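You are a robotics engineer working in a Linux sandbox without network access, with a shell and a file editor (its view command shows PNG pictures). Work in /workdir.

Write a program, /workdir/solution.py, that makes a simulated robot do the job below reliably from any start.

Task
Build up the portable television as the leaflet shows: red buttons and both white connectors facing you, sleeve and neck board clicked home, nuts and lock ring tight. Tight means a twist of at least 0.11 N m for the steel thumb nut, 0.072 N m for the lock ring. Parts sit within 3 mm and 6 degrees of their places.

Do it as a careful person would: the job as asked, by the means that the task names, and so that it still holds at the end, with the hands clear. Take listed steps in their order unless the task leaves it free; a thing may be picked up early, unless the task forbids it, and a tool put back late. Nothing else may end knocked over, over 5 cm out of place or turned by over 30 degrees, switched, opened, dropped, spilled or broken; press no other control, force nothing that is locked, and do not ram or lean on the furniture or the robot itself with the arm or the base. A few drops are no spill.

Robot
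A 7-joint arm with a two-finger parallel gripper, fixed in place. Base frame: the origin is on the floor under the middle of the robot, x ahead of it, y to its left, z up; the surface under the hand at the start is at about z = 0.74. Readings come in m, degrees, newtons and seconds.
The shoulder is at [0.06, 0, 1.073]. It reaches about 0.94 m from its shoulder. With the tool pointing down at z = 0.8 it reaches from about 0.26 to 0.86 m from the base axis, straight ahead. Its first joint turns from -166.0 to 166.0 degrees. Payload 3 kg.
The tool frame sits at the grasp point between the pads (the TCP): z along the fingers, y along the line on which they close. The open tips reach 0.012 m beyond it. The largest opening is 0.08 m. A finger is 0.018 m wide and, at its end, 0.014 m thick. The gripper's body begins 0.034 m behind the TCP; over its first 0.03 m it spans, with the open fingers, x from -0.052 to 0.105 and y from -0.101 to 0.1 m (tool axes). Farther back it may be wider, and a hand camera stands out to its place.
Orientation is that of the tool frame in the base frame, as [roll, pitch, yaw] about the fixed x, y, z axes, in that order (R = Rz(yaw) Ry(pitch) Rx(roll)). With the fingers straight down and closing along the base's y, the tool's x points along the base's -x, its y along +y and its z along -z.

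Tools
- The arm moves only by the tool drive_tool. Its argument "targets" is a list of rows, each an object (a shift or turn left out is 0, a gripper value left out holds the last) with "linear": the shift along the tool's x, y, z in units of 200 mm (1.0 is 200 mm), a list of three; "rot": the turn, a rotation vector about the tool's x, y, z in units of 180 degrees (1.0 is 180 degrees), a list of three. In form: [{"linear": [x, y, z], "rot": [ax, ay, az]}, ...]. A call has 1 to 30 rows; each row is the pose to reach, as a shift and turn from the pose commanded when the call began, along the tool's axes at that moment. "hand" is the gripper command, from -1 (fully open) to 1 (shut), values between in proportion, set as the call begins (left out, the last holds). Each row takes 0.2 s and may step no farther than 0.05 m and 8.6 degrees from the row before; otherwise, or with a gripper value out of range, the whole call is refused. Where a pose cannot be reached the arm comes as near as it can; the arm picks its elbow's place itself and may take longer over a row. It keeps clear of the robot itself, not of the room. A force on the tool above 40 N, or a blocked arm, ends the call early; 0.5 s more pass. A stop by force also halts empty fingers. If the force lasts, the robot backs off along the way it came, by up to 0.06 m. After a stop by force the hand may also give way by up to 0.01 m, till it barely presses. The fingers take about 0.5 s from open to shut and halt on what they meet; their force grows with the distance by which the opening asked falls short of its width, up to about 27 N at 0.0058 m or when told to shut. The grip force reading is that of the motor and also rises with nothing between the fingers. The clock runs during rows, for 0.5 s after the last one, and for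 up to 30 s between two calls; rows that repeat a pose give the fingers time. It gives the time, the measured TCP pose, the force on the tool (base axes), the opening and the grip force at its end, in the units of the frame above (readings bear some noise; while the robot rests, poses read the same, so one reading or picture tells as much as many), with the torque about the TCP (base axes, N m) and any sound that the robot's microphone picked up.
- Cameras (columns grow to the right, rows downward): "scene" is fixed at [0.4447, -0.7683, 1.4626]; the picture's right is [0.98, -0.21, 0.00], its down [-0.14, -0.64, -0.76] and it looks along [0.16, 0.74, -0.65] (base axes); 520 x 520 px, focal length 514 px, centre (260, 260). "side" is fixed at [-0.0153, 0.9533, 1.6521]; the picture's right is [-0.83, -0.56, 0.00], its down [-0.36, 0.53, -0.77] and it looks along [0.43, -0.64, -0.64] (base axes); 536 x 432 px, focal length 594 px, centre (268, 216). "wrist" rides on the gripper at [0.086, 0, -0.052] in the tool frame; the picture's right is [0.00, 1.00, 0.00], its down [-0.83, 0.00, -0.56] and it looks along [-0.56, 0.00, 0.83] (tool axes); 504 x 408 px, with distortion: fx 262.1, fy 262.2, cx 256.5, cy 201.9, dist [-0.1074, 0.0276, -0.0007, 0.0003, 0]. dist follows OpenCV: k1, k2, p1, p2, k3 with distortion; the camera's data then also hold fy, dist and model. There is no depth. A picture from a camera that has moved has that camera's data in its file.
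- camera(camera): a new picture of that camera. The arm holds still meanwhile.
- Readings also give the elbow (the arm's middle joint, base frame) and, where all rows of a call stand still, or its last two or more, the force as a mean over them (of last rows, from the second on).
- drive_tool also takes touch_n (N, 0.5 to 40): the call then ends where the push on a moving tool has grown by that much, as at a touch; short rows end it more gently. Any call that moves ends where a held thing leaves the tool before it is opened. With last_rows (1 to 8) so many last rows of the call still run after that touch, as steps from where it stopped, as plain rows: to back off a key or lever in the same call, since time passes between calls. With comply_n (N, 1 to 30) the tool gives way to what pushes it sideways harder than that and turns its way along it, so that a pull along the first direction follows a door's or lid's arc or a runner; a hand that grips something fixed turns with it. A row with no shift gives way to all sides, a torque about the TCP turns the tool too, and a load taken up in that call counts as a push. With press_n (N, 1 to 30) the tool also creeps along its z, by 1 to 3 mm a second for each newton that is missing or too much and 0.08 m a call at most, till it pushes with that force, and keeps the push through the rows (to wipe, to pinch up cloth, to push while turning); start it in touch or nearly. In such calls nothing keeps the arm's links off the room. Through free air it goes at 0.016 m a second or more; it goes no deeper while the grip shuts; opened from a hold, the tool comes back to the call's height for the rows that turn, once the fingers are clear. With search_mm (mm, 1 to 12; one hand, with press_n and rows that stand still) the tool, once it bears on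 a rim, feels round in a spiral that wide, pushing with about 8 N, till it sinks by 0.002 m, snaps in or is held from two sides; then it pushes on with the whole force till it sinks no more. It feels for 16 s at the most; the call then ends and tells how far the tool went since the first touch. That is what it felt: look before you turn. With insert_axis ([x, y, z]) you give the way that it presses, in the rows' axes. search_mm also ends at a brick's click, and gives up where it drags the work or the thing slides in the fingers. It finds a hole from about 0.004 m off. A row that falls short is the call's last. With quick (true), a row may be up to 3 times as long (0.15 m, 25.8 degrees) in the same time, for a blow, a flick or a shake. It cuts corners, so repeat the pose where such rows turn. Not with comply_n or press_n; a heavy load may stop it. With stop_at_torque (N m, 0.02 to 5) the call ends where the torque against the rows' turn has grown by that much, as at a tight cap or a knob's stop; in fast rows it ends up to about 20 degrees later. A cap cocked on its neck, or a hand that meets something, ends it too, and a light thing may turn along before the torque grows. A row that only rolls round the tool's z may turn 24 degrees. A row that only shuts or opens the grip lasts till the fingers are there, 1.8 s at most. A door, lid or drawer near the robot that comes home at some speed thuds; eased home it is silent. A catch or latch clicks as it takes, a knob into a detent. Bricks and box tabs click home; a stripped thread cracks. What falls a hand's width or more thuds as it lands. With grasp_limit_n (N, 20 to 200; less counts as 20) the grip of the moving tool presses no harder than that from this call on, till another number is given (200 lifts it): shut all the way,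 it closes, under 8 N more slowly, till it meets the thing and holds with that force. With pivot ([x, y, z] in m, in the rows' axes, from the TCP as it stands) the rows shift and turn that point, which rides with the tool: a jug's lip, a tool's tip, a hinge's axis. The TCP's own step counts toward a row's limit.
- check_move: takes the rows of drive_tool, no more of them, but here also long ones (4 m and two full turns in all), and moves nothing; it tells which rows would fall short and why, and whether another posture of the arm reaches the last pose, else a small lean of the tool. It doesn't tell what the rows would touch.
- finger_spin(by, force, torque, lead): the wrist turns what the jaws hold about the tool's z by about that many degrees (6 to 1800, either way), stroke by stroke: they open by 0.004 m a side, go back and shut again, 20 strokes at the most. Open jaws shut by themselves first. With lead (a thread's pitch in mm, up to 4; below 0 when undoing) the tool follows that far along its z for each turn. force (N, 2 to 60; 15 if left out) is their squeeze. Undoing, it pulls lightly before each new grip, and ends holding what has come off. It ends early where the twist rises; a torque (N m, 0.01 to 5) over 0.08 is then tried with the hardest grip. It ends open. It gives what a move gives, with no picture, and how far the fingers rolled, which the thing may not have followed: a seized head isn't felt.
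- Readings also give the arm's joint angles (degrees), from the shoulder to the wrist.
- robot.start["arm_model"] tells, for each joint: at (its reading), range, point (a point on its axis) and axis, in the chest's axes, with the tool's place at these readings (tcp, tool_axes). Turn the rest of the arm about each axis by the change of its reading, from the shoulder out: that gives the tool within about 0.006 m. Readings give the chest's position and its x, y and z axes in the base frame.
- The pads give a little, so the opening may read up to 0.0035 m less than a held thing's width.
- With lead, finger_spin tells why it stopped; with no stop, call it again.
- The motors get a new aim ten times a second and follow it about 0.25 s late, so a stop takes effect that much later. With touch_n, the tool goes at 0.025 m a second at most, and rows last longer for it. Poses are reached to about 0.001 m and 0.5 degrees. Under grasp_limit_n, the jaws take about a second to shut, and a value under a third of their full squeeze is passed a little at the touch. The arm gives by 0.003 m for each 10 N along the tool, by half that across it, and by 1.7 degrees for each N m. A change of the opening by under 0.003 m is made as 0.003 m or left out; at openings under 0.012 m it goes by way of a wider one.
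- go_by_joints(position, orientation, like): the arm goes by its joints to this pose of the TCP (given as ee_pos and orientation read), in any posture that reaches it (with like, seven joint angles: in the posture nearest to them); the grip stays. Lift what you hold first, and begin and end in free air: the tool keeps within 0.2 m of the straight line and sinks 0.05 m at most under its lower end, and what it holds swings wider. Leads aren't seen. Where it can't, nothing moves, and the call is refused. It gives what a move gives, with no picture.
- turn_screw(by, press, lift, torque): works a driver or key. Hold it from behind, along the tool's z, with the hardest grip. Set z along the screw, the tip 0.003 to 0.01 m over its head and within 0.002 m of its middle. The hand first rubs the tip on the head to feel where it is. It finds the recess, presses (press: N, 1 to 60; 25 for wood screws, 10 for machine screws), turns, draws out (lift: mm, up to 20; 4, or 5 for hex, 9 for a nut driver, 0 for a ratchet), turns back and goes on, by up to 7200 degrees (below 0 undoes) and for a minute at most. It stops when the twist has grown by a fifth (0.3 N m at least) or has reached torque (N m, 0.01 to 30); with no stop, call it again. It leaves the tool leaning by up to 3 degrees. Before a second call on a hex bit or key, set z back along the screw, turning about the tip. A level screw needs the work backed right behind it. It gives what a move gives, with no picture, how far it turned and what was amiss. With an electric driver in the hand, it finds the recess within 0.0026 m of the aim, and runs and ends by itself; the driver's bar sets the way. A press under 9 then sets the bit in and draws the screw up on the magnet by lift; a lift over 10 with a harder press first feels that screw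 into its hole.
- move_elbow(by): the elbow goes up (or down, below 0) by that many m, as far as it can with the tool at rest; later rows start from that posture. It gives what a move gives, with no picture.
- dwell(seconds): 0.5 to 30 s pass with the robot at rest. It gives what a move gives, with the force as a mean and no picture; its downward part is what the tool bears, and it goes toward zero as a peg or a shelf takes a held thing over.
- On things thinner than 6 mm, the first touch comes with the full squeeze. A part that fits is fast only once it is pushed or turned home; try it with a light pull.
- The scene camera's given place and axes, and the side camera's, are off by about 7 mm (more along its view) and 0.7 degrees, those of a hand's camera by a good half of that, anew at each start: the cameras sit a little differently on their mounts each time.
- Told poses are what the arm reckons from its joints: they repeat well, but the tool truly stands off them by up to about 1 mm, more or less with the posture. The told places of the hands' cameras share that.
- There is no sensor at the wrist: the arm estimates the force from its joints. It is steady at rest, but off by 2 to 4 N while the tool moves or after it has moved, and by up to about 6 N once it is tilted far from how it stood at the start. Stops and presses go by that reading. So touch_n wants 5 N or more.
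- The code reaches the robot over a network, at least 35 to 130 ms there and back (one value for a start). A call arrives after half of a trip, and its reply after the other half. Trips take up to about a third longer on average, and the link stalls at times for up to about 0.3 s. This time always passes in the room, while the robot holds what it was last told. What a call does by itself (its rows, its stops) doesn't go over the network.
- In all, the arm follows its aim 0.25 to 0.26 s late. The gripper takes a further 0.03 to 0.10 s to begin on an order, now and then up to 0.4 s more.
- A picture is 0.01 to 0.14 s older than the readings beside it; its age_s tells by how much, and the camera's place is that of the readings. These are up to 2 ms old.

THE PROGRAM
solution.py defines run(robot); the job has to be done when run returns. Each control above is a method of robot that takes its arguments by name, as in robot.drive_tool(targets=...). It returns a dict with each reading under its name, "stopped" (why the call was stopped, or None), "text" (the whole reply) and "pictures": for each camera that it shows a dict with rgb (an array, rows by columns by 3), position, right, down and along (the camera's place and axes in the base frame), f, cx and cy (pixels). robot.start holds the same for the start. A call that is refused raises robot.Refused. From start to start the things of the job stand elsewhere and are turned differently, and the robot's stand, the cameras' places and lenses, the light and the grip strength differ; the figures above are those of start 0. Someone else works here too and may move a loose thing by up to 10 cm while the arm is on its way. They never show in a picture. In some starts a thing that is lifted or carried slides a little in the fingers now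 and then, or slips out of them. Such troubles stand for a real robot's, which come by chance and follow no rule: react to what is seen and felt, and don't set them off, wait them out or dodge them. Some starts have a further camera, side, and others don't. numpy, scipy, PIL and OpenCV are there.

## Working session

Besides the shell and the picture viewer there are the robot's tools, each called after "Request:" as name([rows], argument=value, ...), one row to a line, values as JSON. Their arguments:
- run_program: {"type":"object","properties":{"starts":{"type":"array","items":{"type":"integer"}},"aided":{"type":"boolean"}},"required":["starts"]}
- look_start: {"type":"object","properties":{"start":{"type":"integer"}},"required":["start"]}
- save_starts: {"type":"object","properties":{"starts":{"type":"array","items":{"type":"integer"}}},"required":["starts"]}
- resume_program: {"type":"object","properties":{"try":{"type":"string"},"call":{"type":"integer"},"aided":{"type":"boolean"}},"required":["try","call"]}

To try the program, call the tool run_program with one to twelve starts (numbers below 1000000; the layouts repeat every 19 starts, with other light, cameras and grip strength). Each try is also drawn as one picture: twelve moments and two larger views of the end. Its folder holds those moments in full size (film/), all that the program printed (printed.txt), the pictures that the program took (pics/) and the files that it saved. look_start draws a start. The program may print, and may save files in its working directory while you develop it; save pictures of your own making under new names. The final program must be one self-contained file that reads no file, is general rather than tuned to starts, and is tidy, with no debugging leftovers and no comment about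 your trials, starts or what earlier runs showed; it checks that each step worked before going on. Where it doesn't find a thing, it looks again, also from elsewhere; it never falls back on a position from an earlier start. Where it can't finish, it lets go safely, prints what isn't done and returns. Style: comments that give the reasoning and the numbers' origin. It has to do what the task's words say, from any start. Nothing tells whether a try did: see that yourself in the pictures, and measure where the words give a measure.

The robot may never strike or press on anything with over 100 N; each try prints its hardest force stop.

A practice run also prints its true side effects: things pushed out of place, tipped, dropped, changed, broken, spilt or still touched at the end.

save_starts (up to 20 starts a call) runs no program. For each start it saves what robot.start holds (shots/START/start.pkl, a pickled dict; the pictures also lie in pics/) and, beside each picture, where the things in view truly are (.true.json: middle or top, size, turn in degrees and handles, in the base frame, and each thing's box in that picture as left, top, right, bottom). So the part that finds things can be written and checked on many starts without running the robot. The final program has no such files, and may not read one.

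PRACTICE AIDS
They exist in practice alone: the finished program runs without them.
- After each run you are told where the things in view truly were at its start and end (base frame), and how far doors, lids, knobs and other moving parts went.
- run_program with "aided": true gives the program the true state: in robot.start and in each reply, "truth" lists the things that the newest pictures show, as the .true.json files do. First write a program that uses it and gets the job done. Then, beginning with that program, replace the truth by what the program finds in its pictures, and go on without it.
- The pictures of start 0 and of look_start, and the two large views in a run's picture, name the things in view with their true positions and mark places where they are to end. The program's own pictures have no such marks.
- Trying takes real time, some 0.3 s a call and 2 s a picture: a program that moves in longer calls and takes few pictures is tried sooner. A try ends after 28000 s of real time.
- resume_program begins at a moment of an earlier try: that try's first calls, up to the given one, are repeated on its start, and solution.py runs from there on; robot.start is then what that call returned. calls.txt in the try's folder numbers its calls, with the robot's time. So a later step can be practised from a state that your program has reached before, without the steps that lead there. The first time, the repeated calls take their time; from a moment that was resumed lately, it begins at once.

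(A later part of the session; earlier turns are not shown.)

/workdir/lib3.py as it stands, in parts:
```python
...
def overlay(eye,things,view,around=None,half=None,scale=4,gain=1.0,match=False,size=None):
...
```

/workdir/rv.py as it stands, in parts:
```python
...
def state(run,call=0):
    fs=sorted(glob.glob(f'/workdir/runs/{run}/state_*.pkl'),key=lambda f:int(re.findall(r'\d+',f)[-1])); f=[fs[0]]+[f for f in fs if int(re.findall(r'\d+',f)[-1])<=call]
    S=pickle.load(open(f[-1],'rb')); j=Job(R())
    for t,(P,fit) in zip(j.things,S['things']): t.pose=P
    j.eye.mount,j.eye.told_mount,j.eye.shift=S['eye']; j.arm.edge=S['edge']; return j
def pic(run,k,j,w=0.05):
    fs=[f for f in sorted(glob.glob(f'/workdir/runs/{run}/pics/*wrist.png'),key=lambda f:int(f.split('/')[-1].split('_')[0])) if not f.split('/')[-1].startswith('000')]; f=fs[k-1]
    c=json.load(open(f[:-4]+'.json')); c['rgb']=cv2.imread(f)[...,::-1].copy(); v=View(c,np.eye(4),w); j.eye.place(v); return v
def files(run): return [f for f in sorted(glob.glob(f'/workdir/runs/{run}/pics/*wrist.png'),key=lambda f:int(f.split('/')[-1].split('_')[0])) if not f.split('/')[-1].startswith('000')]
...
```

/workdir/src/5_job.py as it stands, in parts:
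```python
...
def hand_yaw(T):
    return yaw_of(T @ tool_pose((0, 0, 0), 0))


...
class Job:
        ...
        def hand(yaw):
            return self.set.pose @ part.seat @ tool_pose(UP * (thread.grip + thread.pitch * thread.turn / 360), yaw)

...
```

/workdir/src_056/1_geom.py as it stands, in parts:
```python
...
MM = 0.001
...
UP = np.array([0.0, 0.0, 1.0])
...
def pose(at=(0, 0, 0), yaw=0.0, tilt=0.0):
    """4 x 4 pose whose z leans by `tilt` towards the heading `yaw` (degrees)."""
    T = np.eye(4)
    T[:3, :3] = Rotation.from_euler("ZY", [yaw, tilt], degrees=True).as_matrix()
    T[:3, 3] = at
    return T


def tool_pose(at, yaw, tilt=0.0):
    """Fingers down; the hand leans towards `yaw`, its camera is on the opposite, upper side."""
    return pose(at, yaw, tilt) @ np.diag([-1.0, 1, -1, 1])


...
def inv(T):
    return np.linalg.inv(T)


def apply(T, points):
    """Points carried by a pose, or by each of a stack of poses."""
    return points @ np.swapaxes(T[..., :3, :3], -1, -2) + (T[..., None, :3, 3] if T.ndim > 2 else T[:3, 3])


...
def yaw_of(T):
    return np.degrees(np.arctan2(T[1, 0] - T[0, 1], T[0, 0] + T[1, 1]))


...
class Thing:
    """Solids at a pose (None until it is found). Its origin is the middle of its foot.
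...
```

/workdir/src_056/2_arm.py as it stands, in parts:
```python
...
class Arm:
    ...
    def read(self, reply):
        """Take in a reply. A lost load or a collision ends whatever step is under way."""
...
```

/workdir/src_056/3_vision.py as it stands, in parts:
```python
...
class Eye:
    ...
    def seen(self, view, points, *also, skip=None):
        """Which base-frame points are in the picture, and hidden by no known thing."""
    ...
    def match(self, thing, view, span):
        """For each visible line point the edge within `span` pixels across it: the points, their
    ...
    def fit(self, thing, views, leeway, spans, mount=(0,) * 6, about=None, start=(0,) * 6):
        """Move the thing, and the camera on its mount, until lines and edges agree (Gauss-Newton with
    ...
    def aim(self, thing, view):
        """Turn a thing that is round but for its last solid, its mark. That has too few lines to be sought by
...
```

```bash
cd /workdir && for d in runs/056_*; do grep -B1 "track lock ring" $d/log.txt | grep "fit tele" | tail -1| sed 's/  */ /g'; done
cat > tmp/a1.py <<'E'
exec(open('/workdir/rv.py').read())
rows=[]
for run,call,ks in (('056_start399999',657,(74,77,78,80)),('056_start399996',10000,(-8,-5,-4,-2))):
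    j=state(run,call); ims=[]; n=len(files(run))
    for k in ks:
        v=pic(run,k if k>0 else n+1+k,j,0.047); ims.append(overlay(j.eye,[],v,apply(j.set.pose,np.array([0,0,0.19])),0.05,size=400,gain=1.2))
    rows.append(np.hstack(ims))
cv2.imwrite('/workdir/tmp/o.png',np.vstack(rows))
E
python3 tmp/a1.py; ls runs/056_start399999/film
```

```text
[631 p65 941s] fit television 1 0.46 [-0. -0.1 0. 0. 0. 0.1] 
[593 p62 867s] fit television 1 0.40 [-0.1 0.1 0. 0. 0. 0.1] 
[640 p64 980s] fit television 1 0.45 [0. 0.2 0. 0. 0. 0.1] 
[671 p78 990s] fit television 1 0.44 [ 0.1 -0. 0. 0. 0. -0. ] 
[697 p92 1055s] fit television 1 0.46 [-0. 0.2 0. 0. 0. 0.1] 
[598 p63 914s] fit television 1 0.43 [-0. 0.1 0. 0. 0. 0.1] 
[653 p64 968s] fit television 1 0.44 [0.1 0.4 0. 0. 0. 0.1] 
[657 p77 1043s] fit television 1 0.48 [ 2. -1.3 0. 0. 0. 0.1] 
[602 p63 868s] fit television 1 0.42 [ 0.1 -0.2 0. 0. 0. 0.1] 
[615 p63 901s] fit television 1 0.42 [0.1 0.4 0. 0. 0. 0. ] 
[614 p64 904s] fit television 1 0.47 [ 0. 0.2 0. 0. 0. -0. ] 
[609 p63 942s] fit television 1 0.47 [-0.3 -0.1 0. 0. 0. 0.1] 
00_0s.png
01_38s.png
02_104s.png
03_133s.png
04_188s.png
05_260s.png
06_377s.png
07_518s.png
08_744s.png
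09_869s.png
10_1020s.png
11_1155s.png
```

View /workdir/tmp/o.png

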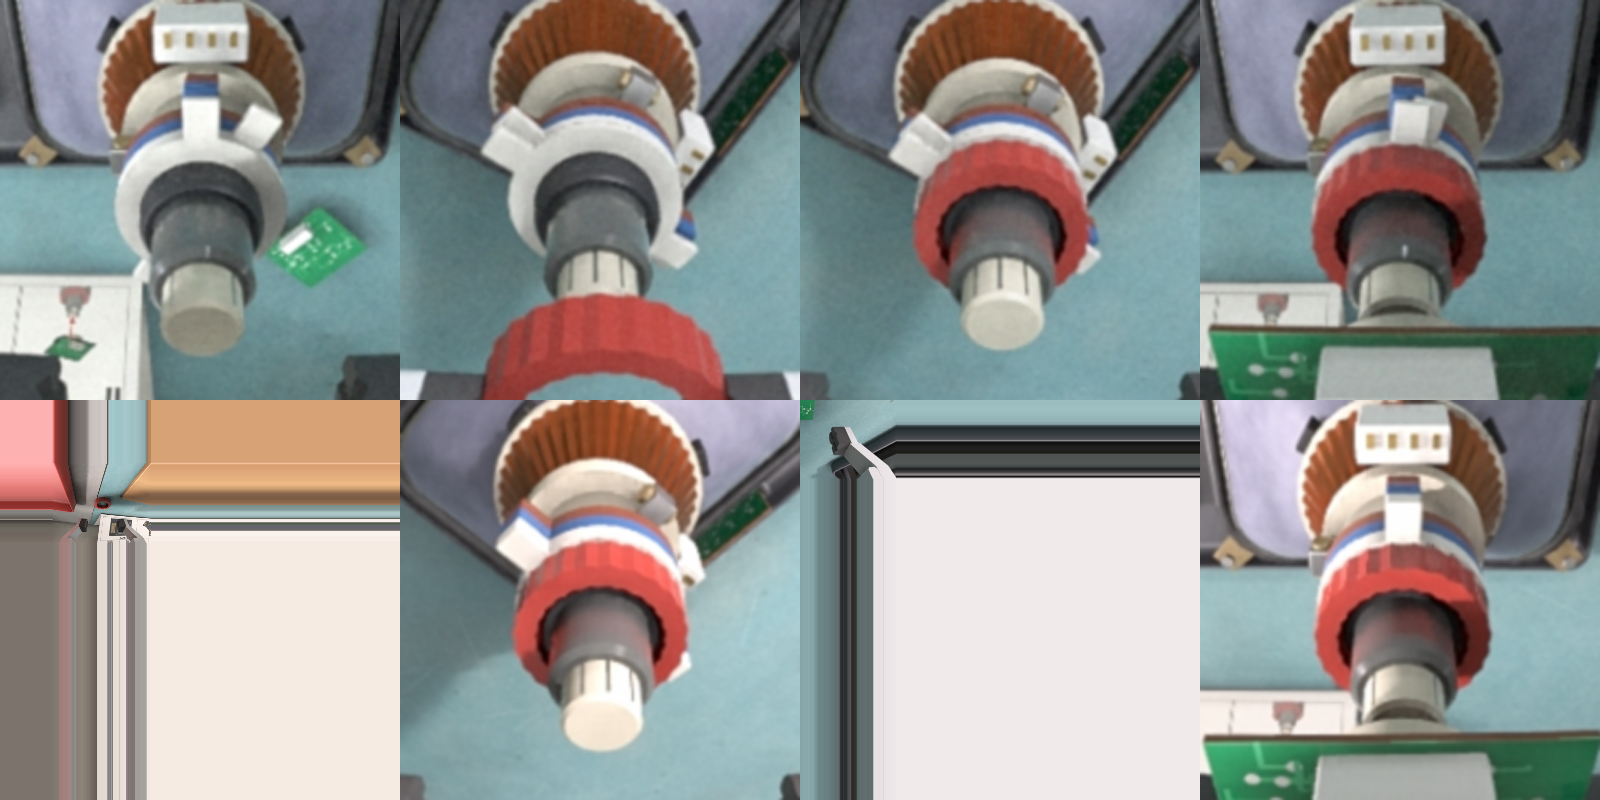

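```bash
cd /workdir && cat > tmp/a1.py <<'E'
exec(open('/workdir/rv.py').read())
F=files('056_start399999')
cv2.imwrite('/workdir/tmp/o.png',np.vstack([np.hstack([cv2.imread(F[k-1]) for k in ks]) for ks in ((69,70,71),(72,73,74))]))
E
python3 tmp/a1.py; sed -n '586,600p' runs/056_start399999/calls.txt
```

```text
586 940.1 s drive_tool
587 941.7 s drive_tool
588 943.3 s drive_tool
589 944.3 s drive_tool
590 945.1 s drive_tool
591 947.6 s go_by_joints
592 948.4 s drive_tool
593 949.6 s dwell
594 949.7 s camera
595 950.9 s drive_tool
596 956.0 s drive_tool
597 957.3 s drive_tool
598 958.3 s drive_tool
599 959.5 s dwell
600 959.6 s camera
```

View /workdir/tmp/o.png

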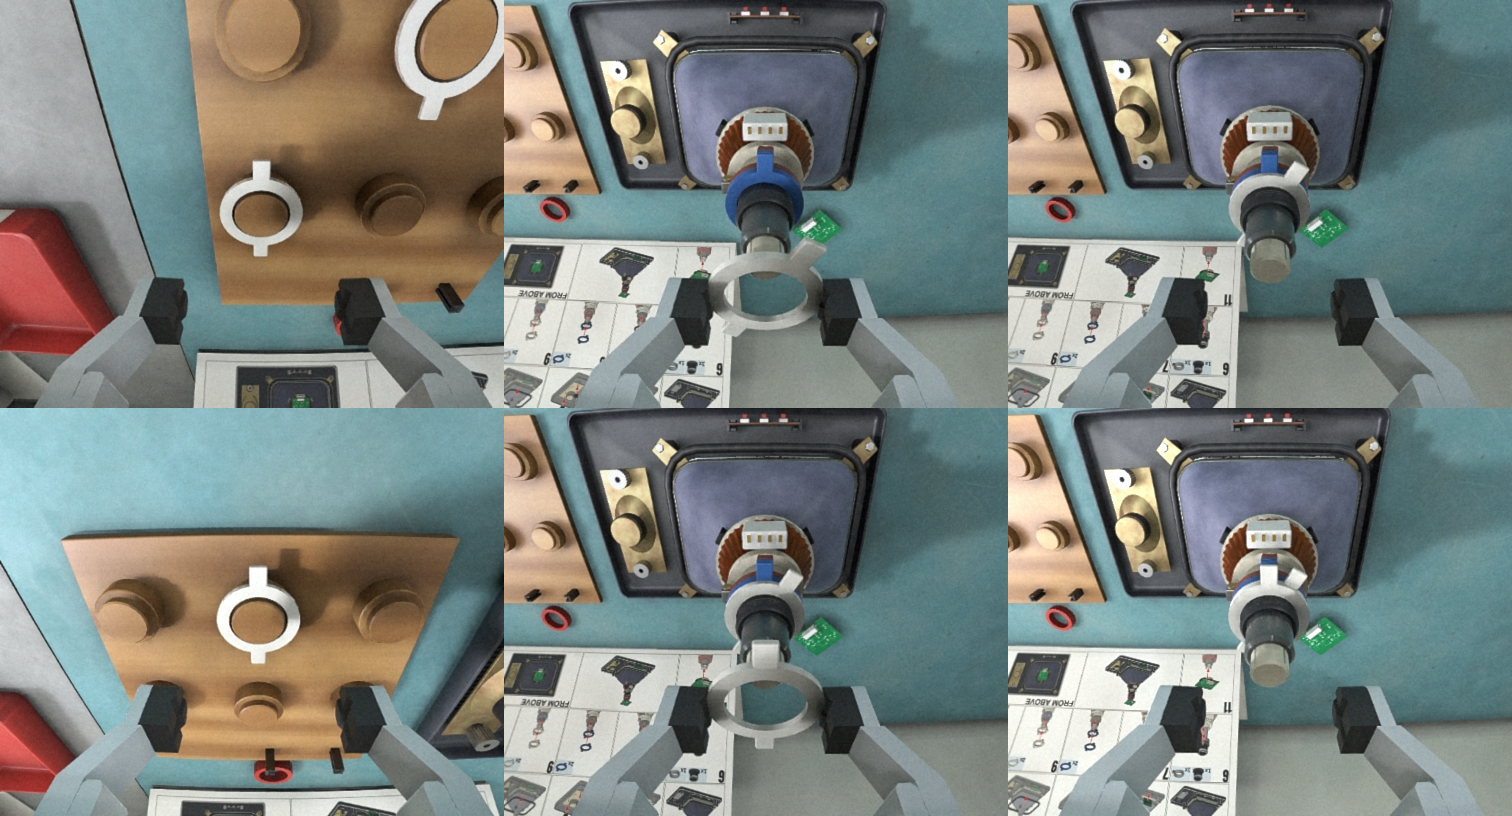

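```bash
cd /workdir && cat lib3.py | head -30; cat > tmp/a5.py <<'E'
exec(open('/workdir/rv.py').read())
import sys
for run in sorted(os.path.basename(r) for r in glob.glob('/workdir/runs/'+sys.argv[1])):
    L=open(f'/workdir/runs/{run}/log.txt').read().split('\n'); out=[]
    fits=[(int(l.split()[0][1:]),int(l.split()[1][1:]),l) for l in L if re.search(r'fit (brown|blue|white) ring',l)]
    if len(fits)!=6: print(run,len(fits)); continue
    for n,(call,k,l) in enumerate(fits):
        j=state(run,call); r=j.parts[8+n]
        for q in j.parts[:9+n]: q.pose=j.set.pose@q.seat
        v=pic(run,k,j,0.049); seat=r.pose; res=[]
        for t in range(-90,90,10):
            r.pose=seat; s=j.eye.fit(r,[v],(1,1,1,0,0,3),(5,3,2,1.5),start=(0,0,0,0,0,t)); res.append((s,yaw_of(inv(seat)@r.pose)))
        near=max([x for x in res if abs(x[1])<15] or [(0,0)]); far=max(x for x in res if abs(x[1])>=15)
        out.append('%3.0f %+.2f(%3.0f)'%(near[1],near[0]-far[0],far[1]))
    print(run[-6:],' | '.join(out),flush=True)
E
time python3 tmp/a5.py '056_*'
```

```text
for f in ('1_geom','2_arm','3_vision','4_parts'): exec(open(f'/workdir/src/{f}.py').read())
np.set_printoptions(precision=2,suppress=True,linewidth=200)
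import json,sys,time
sys.path.insert(0,'/workdir')
from ds import *
from montage import montage
def views_of(L): return [View(v['pic'],v['T'],v['w']) for v in L]
def overlay(eye,things,view,around=None,half=None,scale=4,gain=1.0,match=False,size=None):
    im=(255*(np.clip(view.rgb,0,255)/255)**(1/gain)).astype(np.uint8)[...,::-1]
    if around is None: x0=y0=0; c=im
    else:
        p=apply(inv(eye.camera(view)),np.array(around)); u=view.pixels(p); h=int(half*262/p[2])+1
        x0,y0=int(u[0])-h,int(u[1])-h; c=cv2.getRectSubPix(im,(2*h+1,2*h+1),(x0+h,y0+h))
        if size: scale=size/(2*h+1)
    c=cv2.resize(c,None,fx=scale,fy=scale,interpolation=cv2.INTER_CUBIC)
    for t in things:
        P,px,n,off,tr=eye.match(t,view,2)
        for a,b,o,w in zip(px,n,off,tr):
            q=((a-[x0,y0]+0.5)*scale-0.5); col=(0,255,0) if w>0.3 and abs(o)<0.7 else (0,255,255) if w>0.3 else (0,0,255)
            cv2.circle(c,tuple((q*16).astype(int).tolist()),20,col,-1,cv2.LINE_AA,4)
    return cTraceback (most recent call last):
  File "/workdir/tmp/a5.py", line 13, in <module>
    near=max([x for x in res if abs(x[1])<15] or [(0,0)]); far=max(x for x in res if abs(x[1])>=15)
                                                               ~~~^^^^^^^^^^^^^^^^^^^^^^^^^^^^^^^^^
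ValueError: max() iterable argument is empty

real	0m0.922s
user	0m1.083s
sys	0m0.028s
```

```bash
cd /workdir && sed -i 's/far=max(x for x in res if abs(x\[1\])>=15)/far=max([x for x in res if abs(x[1])>=15] or [(0,0)])/' tmp/a5.py && time python3 tmp/a5.py '05[136]_*'
```

```text
199999  -0 +0.48(  0) |  -0 +0.52(  0) |   1 +0.52(  0) |   0 +0.56(  0) |  -0 +0.58(  0) |   0 +0.60(  0)
200001  -1 +0.48(  0) |  -1 +0.51(  0) |  -3 +0.54(  0) |   0 +0.54(  0) |   0 +0.59(  0) |   0 +0.64(  0)
200002  -1 +0.50(  0) |  -1 +0.51(  0) |   0 +0.51(  0) |   0 +0.53(  0) |   1 +0.56(  0) |   1 +0.61(  0)
200005  -1 +0.44(  0) |  -0 +0.46(  0) |   0 +0.44(  0) |   1 +0.44(  0) |   1 +0.55(  0) |   1 +0.57(  0)
200006  -0 +0.46(  0) |  -1 +0.42(  0) |   0 +0.48(  0) |   1 +0.55(  0) |   0 +0.58(  0) |   1 +0.59(  0)
200010  -0 +0.46(  0) |  -0 +0.48(  0) |   0 +0.51(  0) |   0 +0.52(  0) |   0 +0.59(  0) |   0 +0.60(  0)
200012  -0 +0.44(  0) |  -0 +0.45(  0) |   0 +0.44(  0) |   0 +0.47(  0) |   0 +0.50(  0) |  -0 +0.57(  0)
051_start200013 0
200014  -1 +0.47(  0) |  -1 +0.46(  0) |   0 +0.49(  0) |   0 +0.54(  0) |   0 +0.53(  0) |   0 +0.63(  0)
200022  -0 +0.49(  0) |  -1 +0.52(  0) |   0 +0.49(  0) |   0 +0.56(  0) |   0 +0.57(  0) |  -0 +0.65(  0)
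200026  -1 +0.52(  0) |  -1 +0.54(  0) |   0 +0.53(  0) |   0 +0.57(  0) |  -0 +0.60(  0) |  -0 +0.61(  0)
200028  -1 +0.45(  0) |   0 +0.48(  0) |   0 +0.52(  0) |   0 +0.58(  0) |   0 +0.58(  0) |   0 +0.61(  0)
299991  -1 +0.47(  0) |   1 +0.50(  0) |   0 +0.54(  0) |   0 +0.56(  0) |   0 +0.58(  0) |   0 +0.66(  0)
299992   0 +0.48(  0) |   0 +0.50(  0) |   0 +0.53(  0) |   0 +0.55(  0) |   0 +0.55(  0) |   0 +0.62(  0)
299993  -0 +0.46(  0) |  -0 +0.48(  0) |   0 +0.48(  0) |   1 +0.55(  0) |   0 +0.51(  0) |   0 +0.55(  0)
299994  -1 +0.48(  0) |  -1 +0.48(  0) |   1 +0.52(  0) |   1 +0.57(  0) |   0 +0.64(  0) |   0 +0.67(  0)
299995  -1 +0.45(  0) |  -1 +0.50(  0) |  -0 +0.45(  0) |   1 +0.53(  0) |  -0 +0.55(  0) |  -1 +0.63(  0)
299996  -1 +0.46(  0) |  -1 +0.48(  0) |   1 +0.49(  0) |   1 +0.54(  0) |  -0 +0.57(  0) |   1 +0.64(  0)
299997  -0 +0.45(  0) |  -0 +0.50(  0) |   0 +0.50(  0) |   0 +0.54(  0) |   0 +0.55(  0) |   0 +0.62(  0)
300000  -1 +0.48(  0) |  -0 +0.51(  0) |   0 +0.54(  0) |  -0 +0.56(  0) |  -1 +0.61(  0) |   0 +0.63(  0)
300001  -0 +0.50(  0) |  -0 +0.54(  0) |   0 +0.51(  0) |   0 +0.59(  0) |   0 +0.58(  0) |   0 +0.65(  0)
300004  -0 +0.51(  0) |   0 +0.52(  0) |   0 +0.53(  0) |   0 +0.53(  0) |   0 +0.58(  0) |   0 +0.60(  0)
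300005  -0 +0.47(  0) |  -0 +0.52(  0) |   0 +0.50(  0) |   1 +0.52(  0) |   0 +0.55(  0) |  -1 +0.59(  0)
300008  -1 +0.47(  0) |  -1 +0.43(  0) |  -2 +0.46(  0) |  -0 +0.50(  0) |   0 +0.51(  0) |   0 +0.59(  0)
399990  -0 +0.52(  0) |  -1 +0.50(  0) |   0 +0.50(  0) |   0 +0.56(  0) |   0 +0.60(  0) |  -0 +0.65(  0)
399991  -0 +0.41(  0) |   0 +0.44(  0) |   0 +0.48(  0) |  -0 +0.53(  0) |   0 +0.58(  0) |   1 +0.62(  0)
399992  -0 +0.44(  0) |  -0 +0.46(  0) |   1 +0.49(  0) |  -6 +0.50(  0) |   0 +0.57(  0) |   0 +0.61(  0)
399994  -0 +0.44(  0) |   1 +0.46(  0) |  -0 +0.49(  0) |   0 +0.57(  0) |   0 +0.58(  0) |  -0 +0.64(  0)
399995  -0 +0.48(  0) |  -0 +0.52(  0) |   0 +0.47(  0) |   0 +0.49(  0) |   0 +0.57(  0) |   0 +0.59(  0)
399996  -1 +0.51(  0) |  -0 +0.56(  0) |   1 +0.55(  0) |   1 +0.60(  0) |   0 +0.61(  0) |   0 +0.64(  0)
399997  -0 +0.49(  0) |   0 +0.49(  0) |  -0 +0.52(  0) |   0 +0.60(  0) |   0 +0.57(  0) |   0 +0.64(  0)
399999  -1 +0.48(  0) |  -0 +0.49(  0) |   0 +0.49(  0) |   0 +0.51(  0) |   1 +0.50(  0) |   0 +0.58(  0)
400000   0 +0.50(  0) |  -1 +0.46(  0) |  -0 +0.51(  0) |   0 +0.55(  0) |   0 +0.56(  0) |   0 +0.63(  0)
400003  -1 +0.47(  0) |  -1 +0.46(  0) |   1 +0.48(  0) |   1 +0.52(  0) |   0 +0.58(  0) |   0 +0.66(  0)
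400004  -0 +0.52(  0) |  -0 +0.56(  0) |   0 +0.52(  0) |   1 +0.59(  0) |   0 +0.58(  0) |   0 +0.65(  0)
400006  -1 +0.48(  0) |  -0 +0.47(  0) |   1 +0.50(  0) |   0 +0.55(  0) |   0 +0.54(  0) |   0 +0.62(  0)
real	2m6.204s
user	2m5.893s
sys	0m0.263s
```

```bash
cd /workdir && cat > tmp/a5.py <<'E'
exec(open('/workdir/rv.py').read())
import sys
for run in sorted(os.path.basename(r) for r in glob.glob('/workdir/runs/'+sys.argv[1])):
    L=open(f'/workdir/runs/{run}/log.txt').read().split('\n'); out=[]
    fits=[(int(l.split()[0][1:]),int(l.split()[1][1:]),l) for l in L if re.search(r'fit (brown|blue|white) ring',l)]
    if len(fits)!=6: print(run,len(fits)); continue
    for n,(call,k,l) in enumerate(fits):
        j=state(run,call); r=j.parts[8+n]
        for q in j.parts[:9+n]: q.pose=j.set.pose@q.seat
        v=pic(run,k,j,0.049); seat=r.pose; res=[]
        j.eye.fit(r,[v],(1,1,2,2,2,4),(4,3,2,1.5)); at=r.pose
        tabs=Thing('tabs',r.solids[1:],at); r.pose=None
        for t in range(-90,90,6):
            tabs.pose=at@pose(yaw=t); s=j.eye.fit(tabs,[v],(0,0,0,0,0,2),(3,1.5)); res.append((s,yaw_of(inv(seat)@tabs.pose)))
        near=max([x for x in res if abs(x[1])<15] or [(0,0)]); far=max([x for x in res if abs(x[1])>=15] or [(0,0)])
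        out.append('%.2f %.2f(%3.0f)'%(near[0],far[0],far[1]))
    print(run[-6:],' | '.join(out),flush=True)
E
time python3 tmp/a5.py '056_*'
```

```text
399990 0.24 0.12( 42) | 0.26 0.09( 58) | 0.30 0.10(-77) | 0.34 0.09( 61) | 0.40 0.12( 65) | 0.48 0.12( 17)
399991 0.16 0.07(-18) | 0.23 0.07( 18) | 0.31 0.08(-18) | 0.36 0.06( 18) | 0.41 0.08( 18) | 0.47 0.09(-17)
399992 0.28 0.09(-24) | 0.16 0.05( 71) | 0.30 0.12( 18) | 0.37 0.08( 15) | 0.40 0.10( 54) | 0.40 0.11( 18)
399994 0.25 0.08(-18) | 0.19 0.06(-53) | 0.30 0.06(-37) | 0.37 0.10( 24) | 0.42 0.09( 18) | 0.47 0.07( 24)
399995 0.32 0.14(-19) | 0.25 0.10(-18) | 0.26 0.04( 18) | 0.24 0.08( 19) | 0.47 0.10(-18) | 0.40 0.08( 24)
399996 0.24 0.10(-84) | 0.26 0.07( 17) | 0.31 0.08(-17) | 0.36 0.10(-18) | 0.43 0.10( 18) | 0.44 0.09( 18)
399997 0.18 0.06(-42) | 0.23 0.08(-18) | 0.33 0.07( 18) | 0.37 0.07( 18) | 0.39 0.09( 54) | 0.47 0.12(-18)
399999 0.29 0.10(-85) | 0.28 0.08(-83) | 0.28 0.08(-18) | 0.28 0.09( 54) | 0.17 0.32(-29) | 0.40 0.25(-28)
400000 0.30 0.15(-24) | 0.24 0.11(-18) | 0.32 0.07(-18) | 0.33 0.07( 24) | 0.38 0.09(-17) | 0.47 0.10(-17)
400003 0.23 0.09(-84) | 0.22 0.08(-19) | 0.31 0.07(-17) | 0.35 0.07(-17) | 0.35 0.10( 24) | 0.47 0.09( 18)
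400004 0.24 0.07(-79) | 0.29 0.07(-19) | 0.33 0.08( 18) | 0.36 0.08( 19) | 0.51 0.16( 18) | 0.53 0.10( 18)
400006 0.23 0.11(-87) | 0.21 0.12(-47) | 0.30 0.12(-66) | 0.34 0.10(-62) | 0.35 0.13(-66) | 0.46 0.10( 18)
real	0m30.842s
user	0m30.934s
sys	0m0.088s
```

```bash
cd /workdir && cat > tmp/a5.py <<'E'
exec(open('/workdir/rv.py').read())
import sys
def scan(j,r,v,lee,spans,about=None):
    seat=r.pose; res=[]
    for t in range(-90,90,10):
        r.pose=seat@pose(yaw=t); s=j.eye.fit(r,[v],lee,spans,about=about); res.append((s,yaw_of(inv(seat)@r.pose)))
    near=max([x for x in res if abs(x[1])<15] or [(0,0)]); far=max([x for x in res if abs(x[1])>=15] or [(0,0)])
    r.pose=seat
    return '%3.0f %+3.0f'%(max(res)[1],100*(near[0]-far[0]))
for run in sorted(os.path.basename(r) for r in glob.glob('/workdir/runs/'+sys.argv[1])):
    L=open(f'/workdir/runs/{run}/log.txt').read().split('\n'); out=[]; out2=[]
    fits=[(int(l.split()[0][1:]),int(l.split()[1][1:]),l) for l in L if re.search(r'fit (brown|blue|white) ring',l)]
    if len(fits)!=6: print(run,len(fits)); continue
    for n,(call,k,l) in enumerate(fits):
        j=state(run,call); r=j.parts[8+n]
        for q in j.parts[:9+n]: q.pose=j.set.pose@q.seat
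        out.append(scan(j,r,pic(run,k,j,0.049),(1,1,2,2,2,4),(4,3,2,1.5)))
        v=pic(run,k-1,j,0.0407); r.pose=v.hand.pose@inv(tool_pose((0,0,0.0095),0))
        out2.append(scan(j,r,v,(1,.3,1,0,0,3),(5,3,2,1.5),v.hand.pose))
    print(run[-6:],'|'.join(out),'  hand','|'.join(out2),flush=True)
E
time python3 tmp/a5.py '05[16]_*'
```

```text
199999  -0  +4| -0  +6|  1  +8|  0  +9| -0  +9|  0 +12   hand  80  -1| 80  -1| 80  -2|-80  -1|-80  -1|-80  -1
200001  -1  +2| -1  +4| -4 +10|  0  +6|  0 +10|  0 +12   hand -80  -1|-90  -1|-90  -1|-90  -0| -0  +3| -0  +3
200002  -1  +7| -1  +7|  0  +8|  0  +5|  1  +8|  1 +10   hand -80  -1|-80  -1|-80  -3|-90  -1| -0  +1| -0  +4
200005  -1  +5| -0  +6|  0  +7|  1  +7|  1  +8|  1 +12   hand  -0  +1| 80  -1|-90  -2|-90  -3| 80  -3|  0  +1
200006  -0  +5|  2  +5|  0  +8|  1  +9|  0  +8|  1 +11   hand -90  -2| 80 -14| 80  -1| 80  -2| -0  +6|  0  +2
200010  -0  +2| -0  +7|  0  +8|  0  +8|  0  +9|  0 +11   hand  -0  +1|  3  +4| -0  +2|  0  +3|-80  -1| 80  -0
200012  -0  +3| -0  +7|  0  +4|  1  +8|  0  +5| -0 +12   hand  80  -1|-90  -1| -2  +2|  0  +1| 80  -2| 80  -2
051_start200013 0
200014  -1  +5| -1  +4|  0  +6|  0  +8|  0  +6|  0 +14   hand  -0  +0| -0  +0|  0  +0|-90  -0| -0  +2| -0  +3
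200022  -0  +4| -1  +8|  0  +9|  1 +11|  0  +9| -0 +12   hand -80  -3| -0  +0| 80  -1|  0  +0| -0  +4|  0  +1
200026  -1  +5| -1  +6|  0  +8|  1  +8| -0 +13| -0 +13   hand  80  -3|-90  -1|-90  -2|-90  -1|  1  +4|  1  +2
200028  -1  +5|  0  +4|  0  +8|  0  +9|  0 +10|  0 +14   hand  -5  +0| 80 -11| 80  -1| 80  -2| -0  +4| -0  +2
399990  -0  +3| -1  +5| -0  +6|  0 +10|  0  +9| -0 +12   hand -90  -4|-80  -1|-90  -2|-90  -2| -1  +1|-90  -1
399991  -0  +2|  0  +5|  0  +8| -0 +10|  0 +10|  1 +13   hand  -0  +3| -0  +2|  1  +1| -0  +1| 80  -1| -0  +2
399992  -0  +7| -0  +3|  1  +5| -6 +10|  0 +10|  0  +9   hand  -0  +2|-90  -1|-80  -2| 80  -2|  0  +6|  0  +2
399994  -0  +1|  1  +6| -0  +8|  0  +9|  0 +10| -0 +14   hand  -0  +2|-90  -0| -0  +1|-90  -2| 80  -1|-90  -2
399995  -0  +5| -0  +6|  0  +9|  0  +4|  0  +3|  0 +10   hand  -1  +0| 80  -2| 80  -2| 80  -1| 80  -2| 80  -3
399996  -1  +5| -0  +7|  1  +8|  1 +10|  0 +12|  0 +13   hand  80  -1| -1  +1| 80  -1| 80  -0|  0  +2| -0  +2
399997  -0  +6|  0  +4| -0  +6|  0  +8|  0  +9|  0 +12   hand  80  -2| 80  -3|-90  -1| 80  -2| -0  +0| 80  -3
399999  -1 +10| -0  +8|  0  +5|  0  +8|-30  -1|  0  +6   hand  -0  +1| -1  +1| -0  +0|-90  -2|-80 -11|  0  +3
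400000   0  +3| -1  +3|  0  +9|  0  +9|  0  +9|  0 +13   hand  -0  +1|  0  +3|  0  +1|-80  -1|  0  +3|  0  +1
400003  -1  +8| -1  +6|  1  +8|  1  +9|  0 +10|  0 +13   hand -80  -1|-80  -0|-80  -3| 80  -3| -0  +4| -0  +4
400004  -0  +4| -0  +7|  0  +8|  1  +9|  0  +4|  0 +13   hand  -0  +0| 80  -3| 80  -2| -0  +1| 80  -3| -0  +0
400006  -1  +5| -0  +3|  1  +9|  0  +8|  0  +7|  0 +13   hand  80  -2|-80  -3|-80  -0| -0  +1| 80  -0| -0  +0
real	2m52.860s
user	2m52.467s
sys	0m0.230s
```

```bash
cd /workdir && cat > tmp/a5.py <<'E'
exec(open('/workdir/rv.py').read())
import sys
def scan(j,r,v,span):
    tabs=Thing('tabs',r.solids[1:]); res=[]
    for t in range(-60,61,2):
        tabs.pose=r.pose@pose(yaw=t); *_,off,tr=j.eye.match(tabs,v,span); res.append(((tr*np.exp(-(off*2/span)**2)).sum(),t))
    best=max(res); other=max(x for x in res if abs(x[1]-best[1])>=14)
    return '%3d %4.1f %3.0f'%(best[1],best[0],100*other[0]/best[0])
for run in sorted(os.path.basename(r) for r in glob.glob('/workdir/runs/'+sys.argv[1])):
    L=open(f'/workdir/runs/{run}/log.txt').read().split('\n'); out=[]; out2=[]
    fits=[(int(l.split()[0][1:]),int(l.split()[1][1:]),l) for l in L if re.search(r'fit (brown|blue|white) ring',l)]
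    if len(fits)!=6: print(run,len(fits)); continue
    for n,(call,k,l) in enumerate(fits):
        j=state(run,call); r=j.parts[8+n]
        for q in j.parts[:9+n]: q.pose=j.set.pose@q.seat
        v=pic(run,k,j,0.049); j.eye.fit(r,[v],(1,1,2,2,2,0),(4,3,2,1.5))
        out.append(scan(j,r,v,2))
        v=pic(run,k-1,j,0.0407); r.pose=v.hand.pose@inv(tool_pose((0,0,0.0095),0)); j.eye.fit(r,[v],(1,.3,1,0,0,0),(5,3,2,1.5),about=v.hand.pose)
        out2.append(scan(j,r,v,3))
    w=lambda o: max(o,key=lambda s:int(s.split()[2]))
    print(run[-6:],[int(s.split()[0]) for s in out],w(out),'  hand',[int(s.split()[0]) for s in out2],w(out2),out[4] if '399999' in run else '',out2[4] if '399999' in run else '',flush=True)
E
time python3 tmp/a5.py '05[136]_*'
```

```text
199999 [0, 0, 0, 0, 0, 0]   0  7.9  30   hand [0, 0, 0, 0, 0, 0]   0 18.4  19  
200001 [0, 0, -4, 0, 0, 0]   0  4.4  52   hand [0, 0, 0, 0, 0, 0]   0 16.9  25  
200002 [0, 0, 0, 0, 0, 0]   0  9.7  34   hand [0, 0, -14, 0, 0, 0] -14 13.8  31  
200005 [0, 0, 0, 0, 0, 0]   0  6.5  47   hand [0, 0, 0, 0, 14, 0]  14 14.4  32  
200006 [0, 0, 0, 0, 0, 0]   0  6.4  53   hand [0, -16, 0, 0, 0, 0] -16 14.5  19  
200010 [0, 0, 0, 0, 0, 0]   0  6.0  36   hand [0, 2, 0, 0, 0, 0]   2 15.3  14  
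200012 [0, 0, 0, 0, 0, 0]   0  6.9  64   hand [0, 0, -2, 0, 0, 0]   0 18.9  18  
051_start200013 0
200014 [0, -2, 0, 0, 0, 0]  -2  3.9  38   hand [0, 0, 0, 0, 0, 0]   0 18.8  21  
200022 [0, 0, 0, 0, 0, 0]   0  5.2  39   hand [0, 0, 0, 0, 0, 0]   0 16.4  28  
200026 [0, 0, 0, 0, 0, 0]   0  6.8  42   hand [0, 0, 0, 0, 0, 0]   0 18.4  26  
200028 [0, 0, 0, 0, 0, 0]   0  4.9  52   hand [-6, -16, 0, 0, 0, 0] -16 15.3  31  
299991 [0, 0, 0, 0, 0, 0]   0  9.6  28   hand [0, 0, 0, 0, 0, 0]   0 15.5  29  
299992 [0, 0, 0, 0, 0, 0]   0  8.4  35   hand [0, 0, 0, 0, 0, 0]   0 17.6  21  
299993 [0, 0, 0, 0, 0, 0]   0  6.9  40   hand [0, 0, 0, 0, 0, 0]   0 22.1  17  
299994 [0, 0, 0, 0, 0, 0]   0  8.1  42   hand [0, 0, 0, 0, 0, 0]   0 17.7  17  
299995 [-2, 2, -18, 0, 0, 0]  -2  3.1  55   hand [0, 0, -24, 0, 0, 0] -24  9.9  62  
299996 [0, 0, 0, 0, 0, 2]   0  6.1  39   hand [0, 0, 0, 0, -2, 0]   0 13.5  26  
299997 [0, 0, 0, 0, 0, 0]   0  4.9  60   hand [-16, 0, 0, 0, 0, 0]   0 18.4  24  
300000 [-2, 0, 0, 0, 0, 0]  -2  5.6  47   hand [-12, 0, 0, -12, 0, 0] -12 14.8  19  
300001 [0, 0, 0, 0, 0, 0]   0  5.9  36   hand [0, 0, 0, 0, 0, 0]   0 19.3  15  
300004 [0, 0, 0, 0, 0, 0]   0  6.3  49   hand [0, 0, 0, 0, 0, 0]   0 15.4  31  
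300005 [0, 0, 0, 0, 0, 0]   0  6.5  59   hand [0, 0, 0, 0, 0, -16] -16 15.6  20  
300008 [0, 0, -2, 0, 0, 0]   0  4.3  42   hand [0, 0, 0, 0, 0, 0]   0 17.5  17  
399990 [0, 0, 0, 0, 0, 0]   0  5.9  81   hand [0, 0, 0, 0, 0, 0]   0 18.4  27  
399991 [0, 0, 0, 0, 0, 0]   0  4.3  33   hand [0, 0, 0, 0, 0, 0]   0 17.9  21  
399992 [0, 0, 0, -6, 0, 0]   0  8.3  39   hand [0, 0, -14, 0, 0, 0] -14 13.1  43  
399994 [0, 0, 0, 0, 0, 0]   0  4.9  38   hand [0, 0, 0, 0, 0, 0]   0 17.0  18  
399995 [0, 0, 0, 0, 0, 0]   0  6.5  45   hand [0, 0, 0, 0, 0, 0]   0 17.3  16  
399996 [0, 0, 0, 0, 0, 0]   0  9.2  39   hand [0, 0, 0, 0, 0, 0]   0 17.0  25  
399997 [0, 0, 0, 0, 0, 0]   0  5.2  47   hand [0, 0, 0, 0, 0, 0]   0 18.8  21  
399999 [0, 0, 0, 0, -30, 0]   0 11.2  76   hand [0, 0, 0, 0, -30, 0] -30 11.3  42 -30 10.7  37 -30 11.3  42
400000 [0, 0, 0, 0, 0, 0]   0  6.3  41   hand [0, 0, 0, 0, 0, 0]   0 20.7  19  
400003 [-2, 0, 0, 0, 0, 0]  -2  4.3  48   hand [0, 0, 0, 0, 0, 0]   0 16.1  20  
400004 [0, 0, 0, 0, 0, 0]   0  8.9  40   hand [0, 0, 0, 0, 0, 0]   0 19.1  16  
400006 [0, 0, 0, 0, 0, 0]   0  5.0  92   hand [-8, -12, 0, 0, 0, 0] -12 16.4  36  
real	2m57.284s
user	2m56.909s
sys	0m0.299s
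```

```bash
cd /workdir && cat > tmp/a6.py <<'E'
exec(open('/workdir/rv.py').read())
import sys
for run in sorted(os.path.basename(r) for r in glob.glob('/workdir/runs/'+sys.argv[1])):
    if not os.path.exists(f'/workdir/runs/{run}/log.txt'): continue
    L=open(f'/workdir/runs/{run}/log.txt').read().split('\n'); out=[]
    for n,name in ((5,'yoke'),(6,'clamp')):
      for l in L:
        if not re.search('fit '+name,l): continue
        call,k=int(l.split()[0][1:]),int(l.split()[1][1:])
        j=state(run,call); r=j.parts[n]
        for q in j.parts[:n+1]: q.pose=j.set.pose@q.seat
        v=pic(run,k,j,r.width+0.008); seat=r.pose
        rim=r.solids[-1].rims['t'][0][:,0]+UP*0.3*MM; body=Thing('b',r.solids[:-1],seat)
        vis=j.eye.seen(v,apply(seat,rim),body,skip=r).mean()
        j.eye.aim(r,v); t=l.split('true')[-1].split('yaw')[-1].split()[0] if 'true' in l else ''
        out.append('%s hand %4.0f vis %.1f aim %4.0f %s'%(name,hand_yaw(v.hand.pose),vis,yaw_of(inv(seat)@r.pose),t))
    print(run[-6:],' | '.join(out),flush=True)
E
time python3 tmp/a6.py '05[136]_*'; python3 tmp/a6.py '049_*'; python3 tmp/a6.py '050_*'
```

```text
199999 yoke hand   90 vis 0.9 aim    0  | clamp hand   45 vis 1.0 aim   -2 
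200001 yoke hand   -0 vis 1.0 aim   -2  | clamp hand   45 vis 1.0 aim   -2 
200002 yoke hand  -90 vis 0.9 aim    2  | clamp hand   45 vis 1.0 aim    0 
200005 yoke hand  -90 vis 0.9 aim    2  | clamp hand   90 vis 1.0 aim   48 
200006 yoke hand  -90 vis 0.9 aim    0  | clamp hand  -90 vis 0.0 aim -104 
200010 yoke hand  -90 vis 0.9 aim    2  | clamp hand   90 vis 1.0 aim    2 
200012 yoke hand  -90 vis 0.9 aim    2  | clamp hand   45 vis 1.0 aim    2 
200013 yoke hand  -90 vis 0.9 aim    2  | clamp hand   90 vis 1.0 aim    2 
200014 yoke hand   90 vis 0.9 aim   -0  | clamp hand   90 vis 1.0 aim    2 
200022 yoke hand   90 vis 0.9 aim    2  | clamp hand   90 vis 1.0 aim  -68 
200026 yoke hand   -0 vis 1.0 aim   -4  | clamp hand   90 vis 1.0 aim    2 
200028 yoke hand   90 vis 0.9 aim    2  | clamp hand   91 vis 1.0 aim   44 
299991 yoke hand  -90 vis 0.9 aim    2  | clamp hand   45 vis 1.0 aim   14 
299992 yoke hand   90 vis 0.9 aim    2  | clamp hand   90 vis 1.0 aim    0 
299993 yoke hand  -90 vis 0.9 aim    2  | clamp hand   90 vis 1.0 aim   44 
299994 yoke hand  -90 vis 0.9 aim    2  | clamp hand  -45 vis 0.6 aim   -0 
299995 yoke hand   89 vis 0.8 aim    2  | clamp hand   90 vis 1.0 aim    2 
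299996 yoke hand   90 vis 0.9 aim   -4  | clamp hand   45 vis 1.0 aim   -0 
299997 yoke hand   90 vis 0.8 aim    2  | clamp hand  -45 vis 0.7 aim   -4 
300000 yoke hand   90 vis 0.8 aim    0  | clamp hand   90 vis 1.0 aim    2 
300001 yoke hand  -90 vis 0.9 aim    4  | clamp hand  -45 vis 0.6 aim   -4 
300004 yoke hand   -0 vis 1.0 aim   -4  | clamp hand   90 vis 1.0 aim   -2 
300005 yoke hand   90 vis 0.8 aim    2  | clamp hand   90 vis 1.0 aim    2 
300008 yoke hand  -90 vis 0.9 aim    2  | clamp hand   90 vis 1.0 aim    2 
399990 yoke hand  -90 vis 0.9 aim    2  | clamp hand   90 vis 1.0 aim   -2 
399991 yoke hand  -90 vis 0.9 aim    0  | clamp hand  -45 vis 0.6 aim   -4 
399992 yoke hand   90 vis 0.9 aim    2  | clamp hand   90 vis 1.0 aim    0 
399994 yoke hand   90 vis 0.8 aim    8  | clamp hand  135 vis 1.0 aim    0 
399995 yoke hand  -90 vis 0.9 aim    2  | clamp hand   45 vis 1.0 aim   -0 
399996 yoke hand  -90 vis 0.9 aim    2  | clamp hand   45 vis 1.0 aim    0 
399997 yoke hand   89 vis 0.9 aim   -2  | clamp hand   90 vis 1.0 aim   44 
399999 yoke hand  -90 vis 0.9 aim    4  | clamp hand   90 vis 1.0 aim    2 
400000 yoke hand  -90 vis 0.9 aim    2  | clamp hand  -90 vis 0.0 aim -106 
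400003 yoke hand   90 vis 0.9 aim    0  | clamp hand   90 vis 1.0 aim    0 
400004 yoke hand  -90 vis 0.9 aim    2  | clamp hand   90 vis 1.0 aim    2 
400006 yoke hand  -90 vis 0.9 aim    4  | clamp hand   45 vis 1.0 aim    0 
rt1920 yoke hand   77 vis 1.0 aim  -12 -14 | clamp hand  106 vis 1.0 aim   16 16
rt1921 yoke hand -104 vis 0.7 aim  -12 -13 | clamp hand  105 vis 1.0 aim   60 18
rt1922 yoke hand -104 vis 0.8 aim  -12 -14 | clamp hand  -31 vis 0.8 aim   12 16
rt1923 yoke hand   78 vis 1.0 aim  -10 -12 | clamp hand  105 vis 1.0 aim   62 19
rt1921 yoke hand -110 vis 0.7 aim  -16 -19 | clamp hand  110 vis 1.0 aim   64 23
rt1922 yoke hand -110 vis 0.7 aim  -16 -17 | clamp hand  -25 vis 0.8 aim   18 21
real	0m15.633s
user	0m15.620s
sys	0m0.110s
```

```bash
cd /workdir && cat > tmp/a6.py <<'E'
exec(open('/workdir/rv.py').read())
import sys
def scan(j,r,v,span):
    tabs=Thing('tabs',r.solids[-1:]); res=[]; at=r.pose
    for t in range(-44,45,2):
        r.pose=tabs.pose=at@pose(yaw=t); *_,off,tr=j.eye.match(tabs,v,span); res.append(((tr*np.exp(-(off*2/span)**2)).sum(),t))
    best=max(res); other=max(x for x in res if abs(x[1]-best[1])>=14); r.pose=at
    return '%3d %4.1f %3.0f'%(best[1],best[0],100*other[0]/(best[0]+.01))
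for run in sorted(os.path.basename(r) for p in sys.argv[1:] for r in glob.glob('/workdir/runs/'+p)):
    if not os.path.exists(f'/workdir/runs/{run}/log.txt'): continue
    L=open(f'/workdir/runs/{run}/log.txt').read().split('\n'); out=[]
    for n,name in ((5,'yoke'),(6,'clamp')):
      for l in L:
        if not re.search('fit '+name,l): continue
        call,k=int(l.split()[0][1:]),int(l.split()[1][1:])
        j=state(run,call); r=j.parts[n]
        for q in j.parts[:n+1]: q.pose=j.set.pose@q.seat
        v=pic(run,k,j,r.width+0.008); seat=r.pose; j.eye.fit(r,[v],(1,1,2,2,2,0),(4,3,2,1.5))
        t=l.split('true')[-1].split('yaw')[-1].split()[0] if 'true' in l else ''
        out.append('%4.0f: %s %s'%(hand_yaw(v.hand.pose),scan(j,r,v,2),t))
        v=pic(run,k-1,j,r.width); r.pose=v.hand.pose@inv(tool_pose((0,0,r.grip),45*round(hand_yaw(v.hand.pose)/45))); j.eye.fit(r,[v],(1,.3,1,0,0,0),(5,3,2,1.5),about=v.hand.pose)
        out[-1]+=' in hand '+scan(j,r,v,3)
    print(run[-6:],' | '.join(out),flush=True)
E
time python3 tmp/a6.py '05[136]_*' '049_*' '050_*'
```

```text
rt1920   77: -14 20.1  45 -14 in hand  -2 13.2  78 |  106: -44  4.9  48 16 in hand   2  6.1  51
rt1921 -104: -12 17.5  52 -13 in hand   2  9.0  93 |  105:  14  4.0  91 18 in hand   0  7.8  36
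rt1922 -104: -14 19.2  22 -14 in hand  -2 13.6  50 |  -31: -44  3.2  98 16 in hand   0  2.9  27
rt1923   78: -10 19.7  58 -12 in hand   0 17.0  60 |  105: -40  4.4  86 19 in hand   2  7.4  41
rt1921 -110: -18 18.8  33 -19 in hand   0 11.7  77 |  110: -30  5.6  92 23 in hand  -2  8.0  31
rt1922 -110: -18 19.1  29 -17 in hand   2 11.1  70 |  -25: -32  5.3  80 21 in hand  -6  1.6  37
199999   90:   0 22.4  47  in hand   2 16.1  69 |   45:   2  5.4  99  in hand   0  9.7  27
200001   -0:   0 35.2  29  in hand   0 37.1  26 |   45:   2  5.8  92  in hand   2  7.7  68
200002  -90:   0 17.5  40  in hand -36  8.8  79 |   45:  24  4.2  86  in hand   0  9.0  36
200005  -90:   0 19.1  33  in hand -12  8.3  92 |   90: -42  1.9  97  in hand  12  5.7  53
200006  -90:   0 21.3  35  in hand -14  9.4  84 |  -90: -34  1.6  77  in hand   2  5.2  65
200010  -90:   0 16.5  42  in hand -14 11.9  88 |   90:   0  3.3  90  in hand  -2  7.2  29
200012  -90:   0 22.0  36  in hand -16  8.4  92 |   45:  24  4.7  95  in hand   0  8.8  40
200013  -90:   2 18.2  29  in hand -32  7.8  98 |   90:  44  3.1  70  in hand   2  9.0  32
200014   90:   0 20.5  52  in hand   2 14.0  75 |   90:   0  4.3  79  in hand  -2  6.4  44
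200022   90:   0 19.9  50  in hand   0 13.7  77 |   90:   0  3.1  79  in hand   2  6.3  43
200026   -0:   0 35.4  29  in hand   0 37.0  24 |   90:   2  6.1  67  in hand   2  9.8  37
200028   90:   0 20.4  53  in hand   0 14.5  70 |   91:  -2  4.1  56  in hand  -2  7.7  44
299991  -90:   0 20.0  45  in hand   0  8.1  89 |   45:   0  6.9  71  in hand   0  9.7  33
299992   90:   0 20.1  49  in hand   0 14.3  71 |   90:  -4  4.6  53  in hand   0  7.0  31
299993  -90:   0 18.5  48  in hand   2  9.9  93 |   90:   2  3.1  96  in hand   0  7.5  33
299994  -90:   2 16.1  45  in hand   0 13.0  79 |  -45:   0  5.4  38  in hand   2  3.2  29
299995   89:  -6 18.1  52  in hand  34 10.7  81 |   90:  44  2.1  94  in hand   0  8.4  44
299996   90:  -2 20.5  50  in hand  -4 12.5  82 |   45:  24  5.2  94  in hand   0  9.6  26
299997   90:   0 19.9  51  in hand   0 12.6  92 |  -45:   0  5.8  30  in hand  -4  2.0  41
300000   90:   0 19.6  53  in hand  -2 13.2  82 |   90:  -2  4.3  92  in hand   0  8.8  31
300001  -90:   0 20.8  42  in hand   0  9.3  88 |  -45:   2  5.2  22  in hand   0  5.0  28
300004   -0:   0 35.6  28  in hand   0 36.8  25 |   90:  -2  5.2  69  in hand  -2  7.8  27
300005   90:   0 21.9  49  in hand   0 13.0  84 |   90:   0  2.7  73  in hand   2  7.8  37
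300008  -90:   0 21.2  43  in hand  -2  8.8  81 |   90:   4  2.9  79  in hand   2  4.9  40
399990  -90:   0 18.8  47  in hand   0 10.6  98 |   90:   0  6.0  71  in hand  -2  8.5  25
399991  -90:   0 21.5  41  in hand  -2 10.0  86 |  -45:  -2  6.5  24  in hand   0  4.5  32
399992   90:   0 21.1  47  in hand   2 15.2  72 |   90:  -4  4.1  59  in hand  -2  5.7  47
399994   90:   0 20.7  48  in hand  -2 14.4  73 |  135:   0  8.4  45  in hand   0  4.7  65
399995  -90:   2 19.6  50  in hand   0  9.8  78 |   45:  22  5.0  98  in hand   2  7.9  41
399996  -90:   2 15.2  40  in hand -36  9.8  90 |   45:  24  4.8  96  in hand   0 11.4  36
399997   89:  -2 19.5  50  in hand   0 13.9  74 |   90:   4  3.7  62  in hand   0  7.9  52
399999  -90:   0 20.4  37  in hand -38  7.8  89 |   90:  -2  3.3  92  in hand   0  6.8  25
400000  -90:   0 18.8  46  in hand -14 10.0  84 |  -90: -36  0.9  91  in hand   0  5.8  63
400003   90:   0 20.4  52  in hand   2 12.9  81 |   90:  44  4.1  95  in hand  -2  6.9  22
400004  -90:   0 18.9  48  in hand   0  9.1  93 |   90:   0  6.4  87  in hand  -2  8.8  41
400006  -90:   2 17.3  51  in hand   0  9.9  80 |   45:   2  5.8  68  in hand   0  9.8  43
real	0m55.138s
user	0m54.914s
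sys	0m0.150s
```

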